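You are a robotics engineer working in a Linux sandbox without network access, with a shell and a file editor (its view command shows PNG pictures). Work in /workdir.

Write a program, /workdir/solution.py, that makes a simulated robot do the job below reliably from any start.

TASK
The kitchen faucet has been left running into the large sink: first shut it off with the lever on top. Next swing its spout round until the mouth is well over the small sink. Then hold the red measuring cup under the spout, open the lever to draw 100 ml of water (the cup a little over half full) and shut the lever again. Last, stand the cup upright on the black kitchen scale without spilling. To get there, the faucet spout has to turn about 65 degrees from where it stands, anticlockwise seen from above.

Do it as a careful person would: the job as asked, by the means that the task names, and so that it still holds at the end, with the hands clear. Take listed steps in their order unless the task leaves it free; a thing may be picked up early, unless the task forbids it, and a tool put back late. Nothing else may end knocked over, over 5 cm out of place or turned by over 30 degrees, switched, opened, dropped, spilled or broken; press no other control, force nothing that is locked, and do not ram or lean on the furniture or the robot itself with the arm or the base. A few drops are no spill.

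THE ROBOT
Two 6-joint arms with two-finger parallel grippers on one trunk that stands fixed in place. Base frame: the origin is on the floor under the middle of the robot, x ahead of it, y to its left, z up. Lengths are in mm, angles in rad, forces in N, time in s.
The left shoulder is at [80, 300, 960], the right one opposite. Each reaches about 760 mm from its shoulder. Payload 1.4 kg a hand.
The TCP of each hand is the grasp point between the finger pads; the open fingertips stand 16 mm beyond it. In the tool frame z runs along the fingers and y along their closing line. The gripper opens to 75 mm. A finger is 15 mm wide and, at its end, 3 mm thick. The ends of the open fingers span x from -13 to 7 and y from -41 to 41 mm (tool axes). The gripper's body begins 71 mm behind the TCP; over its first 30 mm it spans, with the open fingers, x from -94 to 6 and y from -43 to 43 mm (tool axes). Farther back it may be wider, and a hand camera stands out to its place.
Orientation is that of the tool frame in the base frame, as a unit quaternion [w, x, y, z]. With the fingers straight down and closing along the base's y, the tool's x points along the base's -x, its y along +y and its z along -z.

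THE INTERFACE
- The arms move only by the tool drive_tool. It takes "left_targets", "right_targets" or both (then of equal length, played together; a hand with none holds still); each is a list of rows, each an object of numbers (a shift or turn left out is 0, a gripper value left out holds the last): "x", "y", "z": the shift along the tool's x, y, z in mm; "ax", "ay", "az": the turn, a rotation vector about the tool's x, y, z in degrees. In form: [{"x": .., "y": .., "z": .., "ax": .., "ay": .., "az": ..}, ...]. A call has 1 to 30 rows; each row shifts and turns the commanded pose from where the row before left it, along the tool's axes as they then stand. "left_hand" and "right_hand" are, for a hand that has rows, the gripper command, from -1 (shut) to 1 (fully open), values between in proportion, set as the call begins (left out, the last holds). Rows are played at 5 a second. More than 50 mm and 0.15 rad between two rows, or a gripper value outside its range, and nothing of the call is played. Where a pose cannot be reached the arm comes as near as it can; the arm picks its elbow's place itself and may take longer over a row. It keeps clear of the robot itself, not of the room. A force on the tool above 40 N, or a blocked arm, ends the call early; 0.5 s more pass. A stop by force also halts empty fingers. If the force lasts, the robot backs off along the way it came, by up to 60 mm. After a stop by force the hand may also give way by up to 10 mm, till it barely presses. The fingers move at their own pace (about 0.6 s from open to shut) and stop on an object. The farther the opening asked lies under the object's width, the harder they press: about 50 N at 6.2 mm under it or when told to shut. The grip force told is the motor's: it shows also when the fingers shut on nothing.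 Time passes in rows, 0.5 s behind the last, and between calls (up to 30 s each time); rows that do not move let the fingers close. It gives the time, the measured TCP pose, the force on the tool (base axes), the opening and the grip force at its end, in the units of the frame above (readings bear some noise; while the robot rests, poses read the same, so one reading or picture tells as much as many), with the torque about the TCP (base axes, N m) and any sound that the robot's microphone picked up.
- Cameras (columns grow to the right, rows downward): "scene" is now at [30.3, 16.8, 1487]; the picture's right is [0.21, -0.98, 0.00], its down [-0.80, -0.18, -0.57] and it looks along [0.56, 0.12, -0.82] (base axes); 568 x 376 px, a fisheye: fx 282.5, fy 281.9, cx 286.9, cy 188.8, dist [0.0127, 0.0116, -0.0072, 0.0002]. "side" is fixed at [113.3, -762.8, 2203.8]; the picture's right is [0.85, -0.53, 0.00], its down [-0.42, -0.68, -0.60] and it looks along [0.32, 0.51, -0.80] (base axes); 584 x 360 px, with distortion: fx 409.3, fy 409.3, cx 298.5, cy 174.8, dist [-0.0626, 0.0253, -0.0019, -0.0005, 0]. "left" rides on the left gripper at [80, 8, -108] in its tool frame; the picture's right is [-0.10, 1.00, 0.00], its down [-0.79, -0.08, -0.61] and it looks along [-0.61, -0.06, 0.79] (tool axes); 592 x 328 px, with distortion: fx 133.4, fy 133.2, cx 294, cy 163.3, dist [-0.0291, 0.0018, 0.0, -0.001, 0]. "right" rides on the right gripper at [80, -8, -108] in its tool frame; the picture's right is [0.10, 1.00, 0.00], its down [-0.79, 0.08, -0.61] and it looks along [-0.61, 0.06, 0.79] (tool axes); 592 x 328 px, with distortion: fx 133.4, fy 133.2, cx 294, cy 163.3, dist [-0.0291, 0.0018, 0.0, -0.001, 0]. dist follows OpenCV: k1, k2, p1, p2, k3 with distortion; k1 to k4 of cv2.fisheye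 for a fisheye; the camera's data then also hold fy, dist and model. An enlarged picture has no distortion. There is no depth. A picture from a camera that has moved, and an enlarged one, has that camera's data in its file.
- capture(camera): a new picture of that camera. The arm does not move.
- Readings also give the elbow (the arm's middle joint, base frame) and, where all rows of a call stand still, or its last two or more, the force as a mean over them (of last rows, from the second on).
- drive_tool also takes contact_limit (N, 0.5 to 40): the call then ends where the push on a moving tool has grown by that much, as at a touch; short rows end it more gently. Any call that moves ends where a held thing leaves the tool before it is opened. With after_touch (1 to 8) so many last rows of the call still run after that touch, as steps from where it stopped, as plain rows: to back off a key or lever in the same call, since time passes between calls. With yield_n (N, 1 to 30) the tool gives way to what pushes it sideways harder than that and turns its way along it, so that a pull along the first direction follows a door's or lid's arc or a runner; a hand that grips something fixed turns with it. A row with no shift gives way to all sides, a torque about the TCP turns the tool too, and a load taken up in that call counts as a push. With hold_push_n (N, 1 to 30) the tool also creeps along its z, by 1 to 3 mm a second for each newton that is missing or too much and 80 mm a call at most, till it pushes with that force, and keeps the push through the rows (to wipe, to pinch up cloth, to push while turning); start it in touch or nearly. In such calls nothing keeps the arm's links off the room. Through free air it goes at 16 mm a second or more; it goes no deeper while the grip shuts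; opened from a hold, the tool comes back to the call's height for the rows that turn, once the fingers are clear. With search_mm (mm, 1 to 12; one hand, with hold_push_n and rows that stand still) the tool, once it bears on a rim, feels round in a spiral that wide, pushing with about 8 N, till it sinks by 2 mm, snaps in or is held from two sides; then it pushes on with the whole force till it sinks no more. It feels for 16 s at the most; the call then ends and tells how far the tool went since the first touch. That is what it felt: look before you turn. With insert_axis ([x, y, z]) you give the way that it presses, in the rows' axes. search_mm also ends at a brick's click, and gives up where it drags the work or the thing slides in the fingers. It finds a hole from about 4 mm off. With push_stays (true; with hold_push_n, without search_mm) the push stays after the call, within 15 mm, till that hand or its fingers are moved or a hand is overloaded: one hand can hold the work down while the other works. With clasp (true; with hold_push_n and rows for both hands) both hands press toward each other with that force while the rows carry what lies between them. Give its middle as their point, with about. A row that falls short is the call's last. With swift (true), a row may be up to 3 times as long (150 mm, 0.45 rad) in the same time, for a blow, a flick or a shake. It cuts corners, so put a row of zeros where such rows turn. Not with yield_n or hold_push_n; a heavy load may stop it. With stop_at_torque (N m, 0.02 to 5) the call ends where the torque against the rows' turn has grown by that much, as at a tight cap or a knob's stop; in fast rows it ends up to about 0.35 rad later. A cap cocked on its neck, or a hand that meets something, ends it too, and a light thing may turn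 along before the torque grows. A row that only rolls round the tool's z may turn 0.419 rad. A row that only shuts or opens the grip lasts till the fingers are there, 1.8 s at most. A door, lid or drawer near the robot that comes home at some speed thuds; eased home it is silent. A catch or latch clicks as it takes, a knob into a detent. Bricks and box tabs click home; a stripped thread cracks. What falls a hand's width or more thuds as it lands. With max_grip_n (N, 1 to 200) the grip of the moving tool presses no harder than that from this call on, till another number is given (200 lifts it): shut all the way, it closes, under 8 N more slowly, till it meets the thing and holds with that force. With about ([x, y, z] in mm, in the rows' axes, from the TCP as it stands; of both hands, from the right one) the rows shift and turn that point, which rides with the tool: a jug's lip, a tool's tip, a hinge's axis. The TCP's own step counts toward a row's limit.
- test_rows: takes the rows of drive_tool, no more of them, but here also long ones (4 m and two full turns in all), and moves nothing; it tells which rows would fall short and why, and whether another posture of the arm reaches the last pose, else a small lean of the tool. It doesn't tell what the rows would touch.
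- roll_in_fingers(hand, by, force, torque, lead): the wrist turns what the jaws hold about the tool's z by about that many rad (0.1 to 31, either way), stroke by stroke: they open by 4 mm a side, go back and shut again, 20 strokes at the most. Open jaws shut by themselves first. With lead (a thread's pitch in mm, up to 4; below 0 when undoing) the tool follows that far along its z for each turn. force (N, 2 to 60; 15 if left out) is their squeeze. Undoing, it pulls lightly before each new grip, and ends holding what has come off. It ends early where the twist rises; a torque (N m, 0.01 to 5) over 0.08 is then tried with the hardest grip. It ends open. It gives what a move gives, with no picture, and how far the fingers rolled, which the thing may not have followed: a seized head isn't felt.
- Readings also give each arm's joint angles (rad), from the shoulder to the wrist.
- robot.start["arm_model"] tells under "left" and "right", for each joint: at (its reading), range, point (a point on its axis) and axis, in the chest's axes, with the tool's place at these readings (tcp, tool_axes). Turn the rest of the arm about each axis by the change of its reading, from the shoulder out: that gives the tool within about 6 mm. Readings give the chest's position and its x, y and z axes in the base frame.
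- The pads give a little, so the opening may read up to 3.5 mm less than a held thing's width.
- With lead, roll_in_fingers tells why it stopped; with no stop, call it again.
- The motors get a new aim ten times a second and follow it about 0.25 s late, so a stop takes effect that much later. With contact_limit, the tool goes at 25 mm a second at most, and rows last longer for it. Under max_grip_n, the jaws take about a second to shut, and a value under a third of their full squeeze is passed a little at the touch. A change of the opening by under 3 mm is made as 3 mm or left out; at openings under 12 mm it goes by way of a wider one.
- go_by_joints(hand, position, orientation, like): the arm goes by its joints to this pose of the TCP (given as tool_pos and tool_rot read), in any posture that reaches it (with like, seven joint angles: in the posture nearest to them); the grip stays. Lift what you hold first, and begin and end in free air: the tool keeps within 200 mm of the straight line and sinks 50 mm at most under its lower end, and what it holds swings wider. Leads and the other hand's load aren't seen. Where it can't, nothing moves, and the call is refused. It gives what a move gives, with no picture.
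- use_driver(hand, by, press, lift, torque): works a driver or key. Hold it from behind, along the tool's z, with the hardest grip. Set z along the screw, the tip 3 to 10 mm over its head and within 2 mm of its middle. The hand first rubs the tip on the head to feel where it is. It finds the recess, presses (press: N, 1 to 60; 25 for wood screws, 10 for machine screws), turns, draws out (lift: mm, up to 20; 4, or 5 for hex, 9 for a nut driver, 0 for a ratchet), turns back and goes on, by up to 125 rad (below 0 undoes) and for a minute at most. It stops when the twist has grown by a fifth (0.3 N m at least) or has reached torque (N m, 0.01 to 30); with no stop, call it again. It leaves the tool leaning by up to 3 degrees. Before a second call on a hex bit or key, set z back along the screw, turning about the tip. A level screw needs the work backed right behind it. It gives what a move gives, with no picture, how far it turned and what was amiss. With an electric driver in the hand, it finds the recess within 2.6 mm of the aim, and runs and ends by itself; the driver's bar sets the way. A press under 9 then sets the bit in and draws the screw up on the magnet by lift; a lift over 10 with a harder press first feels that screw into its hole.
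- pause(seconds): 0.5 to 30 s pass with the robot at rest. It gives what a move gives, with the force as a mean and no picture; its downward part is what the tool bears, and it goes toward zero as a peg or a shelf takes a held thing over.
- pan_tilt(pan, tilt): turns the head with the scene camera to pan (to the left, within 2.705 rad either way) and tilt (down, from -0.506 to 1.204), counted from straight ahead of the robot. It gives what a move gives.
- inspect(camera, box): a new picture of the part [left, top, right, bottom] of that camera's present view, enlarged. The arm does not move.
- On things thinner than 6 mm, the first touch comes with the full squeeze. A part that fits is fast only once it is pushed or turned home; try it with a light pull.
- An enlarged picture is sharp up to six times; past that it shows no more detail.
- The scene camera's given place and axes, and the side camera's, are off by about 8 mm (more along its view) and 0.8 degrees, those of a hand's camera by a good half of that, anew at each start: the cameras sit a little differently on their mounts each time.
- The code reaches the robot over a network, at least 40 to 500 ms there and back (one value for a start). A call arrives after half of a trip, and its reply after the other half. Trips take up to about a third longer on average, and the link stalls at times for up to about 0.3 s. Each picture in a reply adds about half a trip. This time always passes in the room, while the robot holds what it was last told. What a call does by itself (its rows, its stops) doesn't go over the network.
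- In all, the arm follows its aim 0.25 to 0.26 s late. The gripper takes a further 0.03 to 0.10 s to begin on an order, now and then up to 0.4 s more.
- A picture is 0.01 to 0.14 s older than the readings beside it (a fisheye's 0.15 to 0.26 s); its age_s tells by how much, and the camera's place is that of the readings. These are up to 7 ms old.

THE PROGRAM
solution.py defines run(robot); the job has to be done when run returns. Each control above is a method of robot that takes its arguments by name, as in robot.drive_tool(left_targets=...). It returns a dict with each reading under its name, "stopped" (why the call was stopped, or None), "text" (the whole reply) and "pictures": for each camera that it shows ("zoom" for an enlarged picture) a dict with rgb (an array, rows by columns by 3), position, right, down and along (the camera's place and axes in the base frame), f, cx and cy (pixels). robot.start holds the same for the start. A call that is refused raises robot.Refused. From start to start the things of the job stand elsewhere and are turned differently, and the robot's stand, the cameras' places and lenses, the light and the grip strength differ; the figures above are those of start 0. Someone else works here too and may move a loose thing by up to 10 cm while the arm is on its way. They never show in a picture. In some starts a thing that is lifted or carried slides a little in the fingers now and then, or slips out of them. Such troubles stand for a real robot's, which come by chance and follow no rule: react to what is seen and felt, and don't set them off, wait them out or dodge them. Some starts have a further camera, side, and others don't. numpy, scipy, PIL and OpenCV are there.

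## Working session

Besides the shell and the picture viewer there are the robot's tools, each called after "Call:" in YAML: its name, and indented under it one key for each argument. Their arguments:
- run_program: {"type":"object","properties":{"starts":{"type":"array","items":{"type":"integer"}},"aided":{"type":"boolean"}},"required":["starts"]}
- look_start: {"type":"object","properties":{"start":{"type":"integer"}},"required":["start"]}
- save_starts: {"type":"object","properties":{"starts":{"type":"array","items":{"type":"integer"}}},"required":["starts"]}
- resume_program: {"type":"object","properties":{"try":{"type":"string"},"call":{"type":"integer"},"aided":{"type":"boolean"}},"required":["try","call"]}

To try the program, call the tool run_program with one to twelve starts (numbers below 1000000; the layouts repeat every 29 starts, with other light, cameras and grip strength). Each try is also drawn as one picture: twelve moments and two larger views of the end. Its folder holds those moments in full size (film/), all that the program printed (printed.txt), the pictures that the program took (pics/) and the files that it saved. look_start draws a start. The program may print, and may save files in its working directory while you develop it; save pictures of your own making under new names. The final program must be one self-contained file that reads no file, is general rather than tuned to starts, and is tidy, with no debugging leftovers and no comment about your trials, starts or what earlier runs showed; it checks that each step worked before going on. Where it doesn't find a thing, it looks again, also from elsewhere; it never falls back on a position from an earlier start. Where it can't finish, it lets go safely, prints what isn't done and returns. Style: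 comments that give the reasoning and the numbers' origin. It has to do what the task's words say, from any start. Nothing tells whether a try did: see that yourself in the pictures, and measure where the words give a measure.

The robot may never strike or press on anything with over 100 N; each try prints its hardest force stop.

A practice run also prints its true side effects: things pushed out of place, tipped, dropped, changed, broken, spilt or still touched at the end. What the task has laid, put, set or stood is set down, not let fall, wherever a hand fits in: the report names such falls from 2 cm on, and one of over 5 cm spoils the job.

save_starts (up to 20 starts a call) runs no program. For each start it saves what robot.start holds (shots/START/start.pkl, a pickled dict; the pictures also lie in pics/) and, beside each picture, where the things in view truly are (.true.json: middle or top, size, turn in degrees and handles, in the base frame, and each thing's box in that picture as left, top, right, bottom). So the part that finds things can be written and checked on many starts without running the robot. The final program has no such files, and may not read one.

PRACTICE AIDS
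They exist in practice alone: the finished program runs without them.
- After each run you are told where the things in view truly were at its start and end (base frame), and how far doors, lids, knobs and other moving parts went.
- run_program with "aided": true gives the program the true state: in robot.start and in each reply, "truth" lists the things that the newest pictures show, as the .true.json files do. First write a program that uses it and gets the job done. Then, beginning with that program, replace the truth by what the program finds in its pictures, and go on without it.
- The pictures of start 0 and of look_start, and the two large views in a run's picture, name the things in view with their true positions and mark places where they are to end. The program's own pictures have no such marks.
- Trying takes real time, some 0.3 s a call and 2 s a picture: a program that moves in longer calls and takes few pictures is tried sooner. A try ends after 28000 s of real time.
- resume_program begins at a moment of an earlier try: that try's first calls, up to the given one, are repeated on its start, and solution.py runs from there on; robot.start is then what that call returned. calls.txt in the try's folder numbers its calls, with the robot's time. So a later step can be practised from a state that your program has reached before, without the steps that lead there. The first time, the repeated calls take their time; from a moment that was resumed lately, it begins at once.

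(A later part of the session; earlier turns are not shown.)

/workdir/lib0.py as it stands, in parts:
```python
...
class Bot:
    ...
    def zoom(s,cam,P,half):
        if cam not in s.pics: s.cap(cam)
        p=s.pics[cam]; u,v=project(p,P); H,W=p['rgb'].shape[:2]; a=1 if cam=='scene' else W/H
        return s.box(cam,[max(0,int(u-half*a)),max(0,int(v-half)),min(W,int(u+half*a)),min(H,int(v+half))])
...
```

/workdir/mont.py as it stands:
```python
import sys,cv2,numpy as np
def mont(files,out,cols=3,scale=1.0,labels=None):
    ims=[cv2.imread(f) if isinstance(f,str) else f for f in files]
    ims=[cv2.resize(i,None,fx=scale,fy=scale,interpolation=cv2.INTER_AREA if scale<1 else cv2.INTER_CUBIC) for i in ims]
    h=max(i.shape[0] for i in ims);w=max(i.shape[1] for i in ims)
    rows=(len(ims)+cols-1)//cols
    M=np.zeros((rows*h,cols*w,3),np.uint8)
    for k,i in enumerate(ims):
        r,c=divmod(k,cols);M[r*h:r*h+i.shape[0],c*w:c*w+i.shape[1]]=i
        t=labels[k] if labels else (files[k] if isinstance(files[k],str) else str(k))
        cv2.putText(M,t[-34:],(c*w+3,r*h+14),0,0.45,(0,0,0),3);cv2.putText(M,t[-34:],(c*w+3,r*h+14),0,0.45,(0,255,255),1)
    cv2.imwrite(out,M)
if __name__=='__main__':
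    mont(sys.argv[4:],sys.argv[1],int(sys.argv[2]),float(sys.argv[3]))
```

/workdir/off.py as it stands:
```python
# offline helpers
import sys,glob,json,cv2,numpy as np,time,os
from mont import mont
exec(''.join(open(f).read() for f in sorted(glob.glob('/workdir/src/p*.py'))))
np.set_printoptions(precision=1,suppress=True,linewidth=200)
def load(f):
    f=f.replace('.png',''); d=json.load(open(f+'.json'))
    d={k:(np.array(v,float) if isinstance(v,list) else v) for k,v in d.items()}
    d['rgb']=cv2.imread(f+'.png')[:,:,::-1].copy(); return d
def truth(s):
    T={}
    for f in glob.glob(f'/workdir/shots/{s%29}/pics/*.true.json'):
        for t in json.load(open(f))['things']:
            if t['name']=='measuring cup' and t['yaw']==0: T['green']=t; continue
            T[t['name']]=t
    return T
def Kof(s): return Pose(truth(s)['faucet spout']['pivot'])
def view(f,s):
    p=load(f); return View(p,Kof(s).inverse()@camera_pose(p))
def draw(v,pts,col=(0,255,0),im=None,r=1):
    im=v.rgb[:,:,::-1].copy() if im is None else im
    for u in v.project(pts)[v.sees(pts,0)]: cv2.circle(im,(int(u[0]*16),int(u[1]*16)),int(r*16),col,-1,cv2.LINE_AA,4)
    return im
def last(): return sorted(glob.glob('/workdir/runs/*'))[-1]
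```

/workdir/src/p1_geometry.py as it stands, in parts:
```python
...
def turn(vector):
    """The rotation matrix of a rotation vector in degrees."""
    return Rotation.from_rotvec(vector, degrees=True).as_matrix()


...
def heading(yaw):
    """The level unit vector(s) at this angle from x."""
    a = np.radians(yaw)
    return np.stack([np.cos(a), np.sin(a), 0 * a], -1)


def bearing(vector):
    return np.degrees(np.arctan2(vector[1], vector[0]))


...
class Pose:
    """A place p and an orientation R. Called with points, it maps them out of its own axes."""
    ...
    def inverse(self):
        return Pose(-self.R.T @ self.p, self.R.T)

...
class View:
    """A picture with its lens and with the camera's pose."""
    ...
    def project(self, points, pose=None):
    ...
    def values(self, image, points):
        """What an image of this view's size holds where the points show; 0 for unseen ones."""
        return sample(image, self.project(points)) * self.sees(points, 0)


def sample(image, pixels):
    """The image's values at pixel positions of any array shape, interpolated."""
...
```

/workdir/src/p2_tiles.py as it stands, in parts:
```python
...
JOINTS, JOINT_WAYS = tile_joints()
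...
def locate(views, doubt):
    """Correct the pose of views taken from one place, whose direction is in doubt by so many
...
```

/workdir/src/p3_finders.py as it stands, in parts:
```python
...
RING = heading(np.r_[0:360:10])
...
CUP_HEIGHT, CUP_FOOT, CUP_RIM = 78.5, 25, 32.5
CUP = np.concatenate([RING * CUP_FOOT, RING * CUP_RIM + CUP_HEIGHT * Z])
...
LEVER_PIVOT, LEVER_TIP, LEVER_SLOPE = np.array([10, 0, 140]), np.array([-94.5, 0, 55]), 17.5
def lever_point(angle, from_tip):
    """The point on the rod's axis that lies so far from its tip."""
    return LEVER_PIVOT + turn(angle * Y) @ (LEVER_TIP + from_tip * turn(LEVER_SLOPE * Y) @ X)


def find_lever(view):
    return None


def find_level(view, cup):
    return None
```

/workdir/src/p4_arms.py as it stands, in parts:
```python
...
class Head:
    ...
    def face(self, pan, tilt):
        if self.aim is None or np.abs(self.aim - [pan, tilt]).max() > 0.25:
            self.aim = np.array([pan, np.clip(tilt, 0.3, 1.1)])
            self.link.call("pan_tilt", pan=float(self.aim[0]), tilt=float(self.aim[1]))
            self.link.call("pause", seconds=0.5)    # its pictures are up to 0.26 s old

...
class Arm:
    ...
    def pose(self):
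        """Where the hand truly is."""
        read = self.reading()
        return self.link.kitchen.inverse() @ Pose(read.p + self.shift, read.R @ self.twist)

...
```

View /workdir/runs/013_start3/film.png

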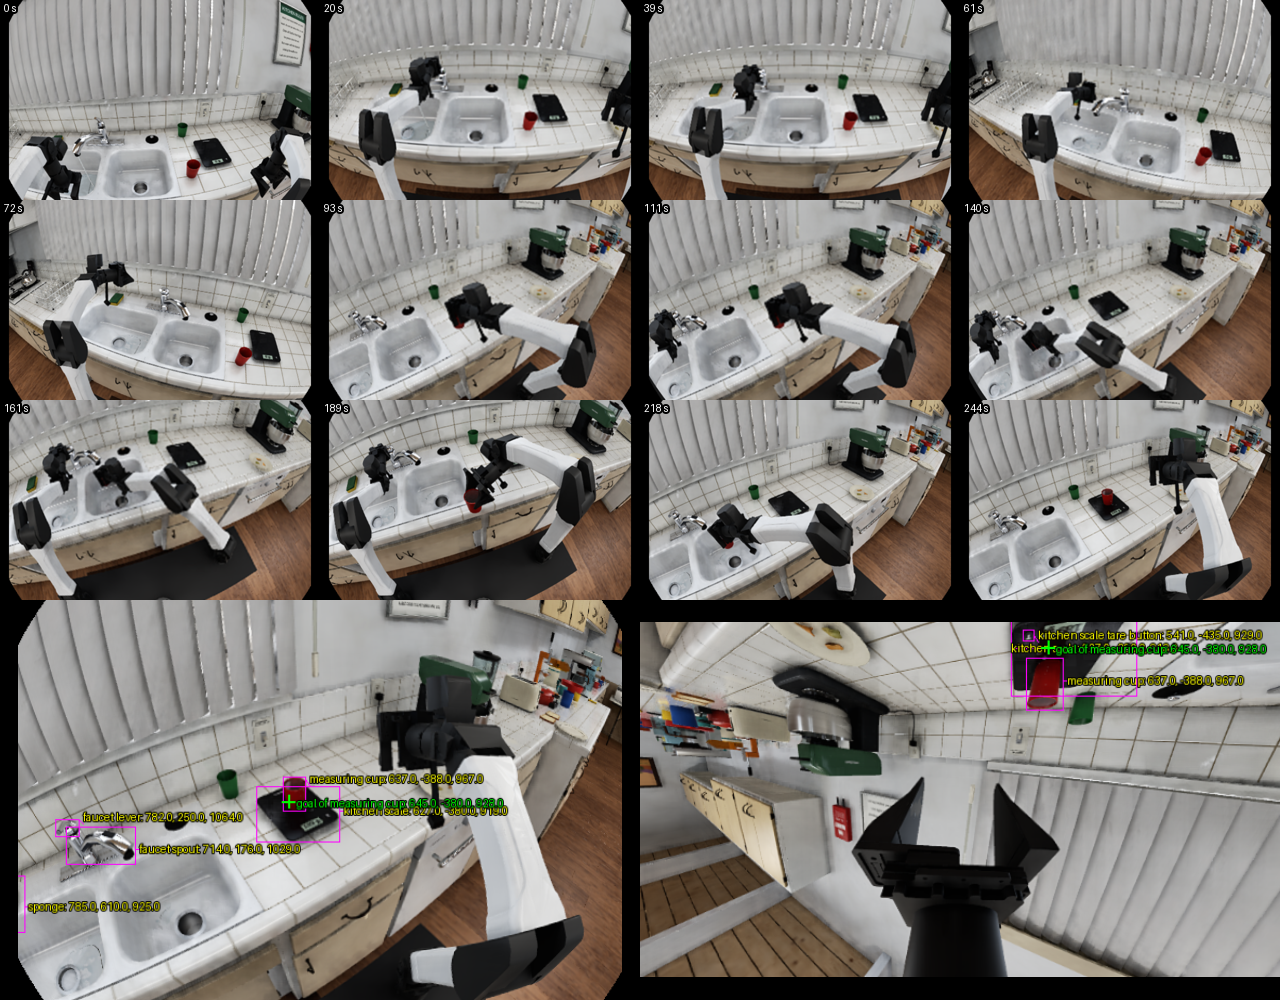

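```bash
cd /workdir && cat >> off.py <<'EOF'
import pickle
def saved(run,tag):
    out=[]
    for t,rgb,p,R,f,c,model,dist,extra in pickle.load(open(f'{run}/views.pkl','rb')):
        if t==tag: out.append((View(dict(rgb=rgb,f=f[0],fy=f[1],cx=c[0],cy=c[1],model=model,dist=dist),Pose(p,R)),extra))
    return out
EOF
cat > t7.py <<'EOF'
from off import *
r='runs/013_start3'; ims=[]
for v,(a,) in saved(r,'lever')[:2]: ims.append(draw(v,np.array([lever_point(a,s) for s in range(0,70,6)])))
mont(ims,'v/a.png',2,1)
ims=[draw(v,Pose(*e)(CUP)) for v,e in saved(r,'level')]; ims.append(cv2.imread(sorted(glob.glob(r+'/pics/*zoom.png'))[-1]))
mont(ims,'v/b.png',4,.7)
a,b=cv2.imread('v/a.png'),cv2.imread('v/b.png'); mont([a,b],'v/a.png',1,1,['',''])
EOF
python3 t7.py; ls runs/013_start3/pics/*.png | tail -16 | xargs -n1 basename | tr '\n' ' '
```

```text
290_scene.png 291_zoom.png 293_right.png 294_right.png 295_zoom.png 301_right.png 302_zoom.png 307_right.png 308_zoom.png 312_right.png 313_zoom.png 314_right.png 316_right.png 317_zoom.png 322_scene.png 323_zoom.png 
```

View /workdir/v/a.png

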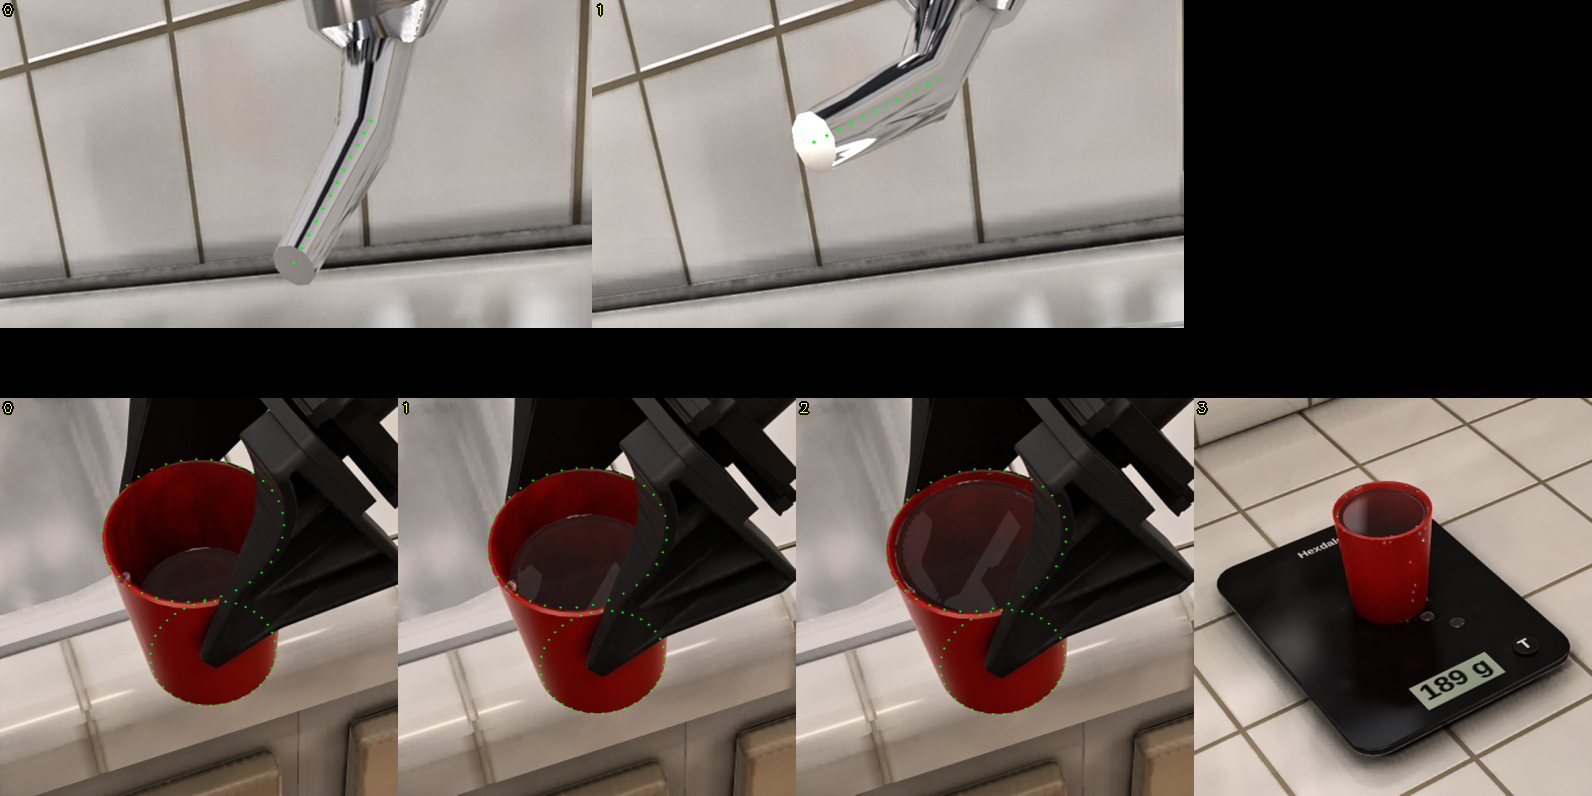

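```bash
cd /workdir && cat > t7.py <<'EOF'
from off import *
r='runs/013_start3'; ims=[]
for v,(a,) in saved(r,'lever'):
    s=np.r_[-12:70:.25]; P=np.array([lever_point(a,k) for k in s]); ax=P[-1]-P[0]; n=np.cross(ax,P[100]-v.pose.p); n/=np.linalg.norm(n)
    G=P[None]+np.r_[-16:16.1:.25][:,None,None]*n
    im=np.dstack([sample(v.rgb[...,k],v.project(G)) for k in(2,1,0)]).astype(np.uint8).copy()
    for y in(-8,0,8): im[int((y+16)*4),::6]=(0,0,255)
    im[::4,48]=(0,0,255); ims.append(im)
mont(ims,'v/a.png',4,1.2)
ims=[]
for v,e in saved(r,'level'):
    cup=Pose(*e); far=bearing(cup.p-v.pose.p); az=far+np.r_[-100:100:1.]; z=np.r_[82:0:-.4]
    rad=(CUP_FOOT+(CUP_RIM-CUP_FOOT)*z/CUP_HEIGHT-2); G=cup(heading(az)[None]*rad[:,None,None]+z[:,None,None]*Z)
    im=np.dstack([sample(v.rgb[...,k],v.project(G)) for k in(2,1,0)]); ims.append(np.clip(im*2,0,255).astype(np.uint8))
    print(im[10::14,110:130].mean(1)[:,::-1].round().astype(int).tolist())
mont(ims,'v/b.png',3,2)
a,b=cv2.imread('v/a.png'),cv2.imread('v/b.png'); cv2.imwrite('v/a.png',np.vstack([a,np.pad(b,((0,0),(0,a.shape[1]-b.shape[1]),(0,0)))]))
EOF
python3 t7.py
```

```text
[[104, 4, 3], [112, 11, 9], [139, 39, 35], [139, 73, 68], [144, 83, 77], [140, 78, 71], [138, 75, 68], [135, 71, 65], [132, 68, 61], [128, 64, 57], [126, 61, 54], [122, 57, 50], [119, 54, 47], [116, 50, 43]]
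[[93, 3, 2], [99, 10, 9], [147, 34, 30], [150, 69, 63], [139, 76, 70], [135, 72, 65], [133, 69, 62], [130, 66, 59], [128, 64, 57], [124, 60, 53], [121, 57, 50], [119, 54, 47], [116, 51, 44], [113, 47, 40]]
[[98, 14, 12], [111, 14, 12], [148, 32, 28], [150, 68, 62], [140, 78, 71], [135, 73, 66], [132, 70, 63], [129, 67, 59], [127, 64, 57], [124, 61, 54], [121, 57, 50], [118, 54, 47], [115, 51, 44], [113, 48, 40]]
```

View /workdir/v/a.png

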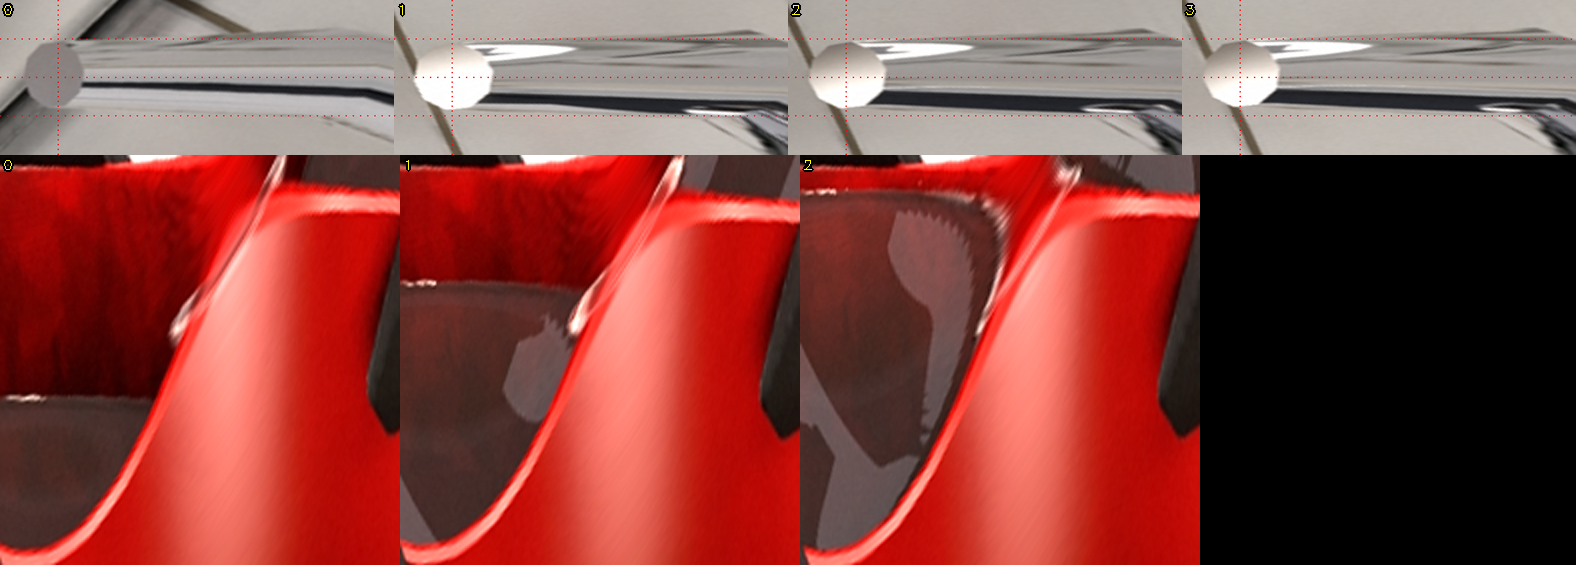

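```bash
cd /workdir && python3 - <<'EOF'
s=open('src/p3_finders.py').read()
i=s.index('def find_lever(view)')
s=s[:i]+'''def find_lever(view):
    """The lever's angle in a view from the side, or None. Its chrome mirrors the wall, so it is
    told by the edges and streaks that run along it and by the rim of its end face."""
    smooth = cv2.GaussianBlur(view.log, (0, 0), 1)

    def contrast(points, across):
        step = view.values(smooth, points + 0.7 * across) - view.values(smooth, points - 0.7 * across)
        return np.minimum(np.abs(step), 0.12).mean() / 0.12

    angles, from_tip, scores = np.r_[-6:36:0.25], np.r_[6:56:2.0][:, None], []
    for angle in angles:
        tip, rod = lever_point(angle, 0), turn((angle + LEVER_SLOPE) * Y)
        across = np.cross(rod[:, 0], tip - view.pose.p)
        across /= np.linalg.norm(across)
        axis, radius = tip + from_tip * rod[:, 0], 7 + 0.04 * from_tip
        inside, edges, outside = (
            contrast(axis + np.array(shares)[:, None, None] * radius * across, across)
            for shares in (np.r_[-0.8:0.81:0.1], (-0.95, 0.95), (-1.7, -1.5, -1.3, 1.3, 1.5, 1.7)))
        spokes = RING[:, [2, 0, 1]] @ rod.T
        scores.append(inside + edges - 2 * outside + contrast(tip + 6.8 * spokes, spokes))
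    find_lever.last = angles, np.array(scores)
    return angles[np.argmax(scores)] if max(scores) > 1 else None


CUP_WALL, CUP_BOTTOM = 2, 3


def inner_radius(height):
    return CUP_FOOT - CUP_WALL + (CUP_RIM - CUP_FOOT) * height / CUP_HEIGHT


def find_level(view, cup):
    """The water's height on the cup's axis, 0 if no water shows. The waterline is where the pure
    red of the far inner wall turns grey."""
    r, g, b = np.moveaxis(cv2.GaussianBlur(view.rgb.astype(np.float32), (0, 0), 1), -1, 0)
    greyness = np.minimum((g + b + 4) / (2 * r + 20), 0.6)
    eye = cup.inverse()(view.pose.p)
    spokes = heading(bearing(-eye) + np.r_[-45:46:3])
    up = cup.R[2]    # in the cup's axes
    levels = np.r_[CUP_BOTTOM + 4:CUP_HEIGHT - 5:0.25][:, None]
    heights = levels - inner_radius(levels) * (spokes @ up) / up[2]

    def on_wall(rise):
        return inner_radius(heights + rise)[..., None] * spokes + (heights + rise)[..., None] * Z

    # Only what is seen through the mouth counts; the near wall hides the rest.
    low = on_wall(-4)
    mouth = low + (eye - low) * (CUP_HEIGHT - low[..., 2:]) / (eye[2] - low[..., 2:])
    seen = np.linalg.norm(mouth[..., :2], axis=-1) < inner_radius(CUP_HEIGHT) - 1.5
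    steps = np.mean([view.values(greyness, cup(on_wall(-d))) - view.values(greyness, cup(on_wall(d)))
                     for d in (0.7, 1.5, 2.5, 3.5)], 0)
    scores = [np.median(step[ok]) if ok.sum() > 8 else 0 for step, ok in zip(steps, seen)]
    find_level.last = levels[:, 0], np.array(scores)
    return levels[np.argmax(scores), 0] if max(scores) > 0.1 else 0


def volume(level):
    """The ml in the cup at a level."""
    low, high = inner_radius(CUP_BOTTOM), inner_radius(level)
    return np.pi * max(level - CUP_BOTTOM, 0) * (low ** 2 + low * high + high ** 2) / 3000


'''
open('src/p3_finders.py','w').write(s)
EOF
cat > t7.py <<'EOF'
from off import *
np.set_printoptions(precision=2)
for r in sys.argv[1:]:
  for v,(a,) in saved(r,'lever'):
    x=find_lever(v); A,S=find_lever.last; print('lever',a,x,'%.2f'%S.max(),'else %.2f'%S[np.abs(A-A[S.argmax()])>3].max(),S[max(0,S.argmax()-6):S.argmax()+7:2])
  for v,e in saved(r,'level'):
    x=find_level(v,Pose(*e)); A,S=find_level.last; print('level',x,'%.1f ml'%volume(x),'%.2f'%S.max(),'else %.2f'%S[np.abs(A-A[S.argmax()])>6].max(),S[max(0,S.argmax()-6):S.argmax()+7:2])
EOF
python3 t7.py runs/013_start3
cat > t8.py <<'EOF'
from off import *
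ims=[]
for a,b in((294,295),(301,302),(307,308)):
    vs=[view(f'runs/013_start3/pics/{x}',3) for x in(f'{a}_right',f'{b}_zoom')]; p0=vs[0].pose; ok=locate(vs,7); print(ok,locate.last,vs[0].pose.p)
    ims.append(draw(vs[1],JOINTS))
mont(ims,'v/a.png',3,.9)
EOF
python3 t8.py
```

```text
lever 20.0 21.0 1.59 else 0.89 [0.92 1.12 1.3  1.59 1.29 1.05 0.89]
lever 0.0 0.5 2.35 else 0.66 [1.7  2.15 2.21 2.35 1.82 1.43 1.15]
lever 0.0 0.25 2.54 else 0.84 [1.48 1.79 2.16 2.54 2.43 1.76 1.23]
lever 0.0 0.5 2.51 else 0.76 [1.43 1.84 2.22 2.51 2.24 1.7  1.27]
level 32.0 55.5 ml 0.42 else 0.06 [0.29 0.34 0.39 0.42 0.4  0.35 0.28]
level 54.0 106.3 ml 0.36 else 0.04 [0.2  0.26 0.31 0.36 0.36 0.34 0.29]
level 73.0 156.8 ml 0.30 else 0.05 [0.22 0.27 0.29 0.3 ]
True (np.int64(439), np.float64(0.9400428265524625), array([-8.1, -1.5, -2.4, -6.1,  1.8,  1.4])) [-401.4 -598.3  118.2]
True (np.int64(239), np.float64(0.9227799227799228), array([-7.3,  0.5, -2.2, -6.1,  2.1,  1.5])) [-288.6 -616.9   51.8]
True (np.int64(303), np.float64(0.9380804953560371), array([-7.5,  0.7, -1.6, -6.1,  2.1,  1.6])) [-288.5 -619.3   67.5]
```

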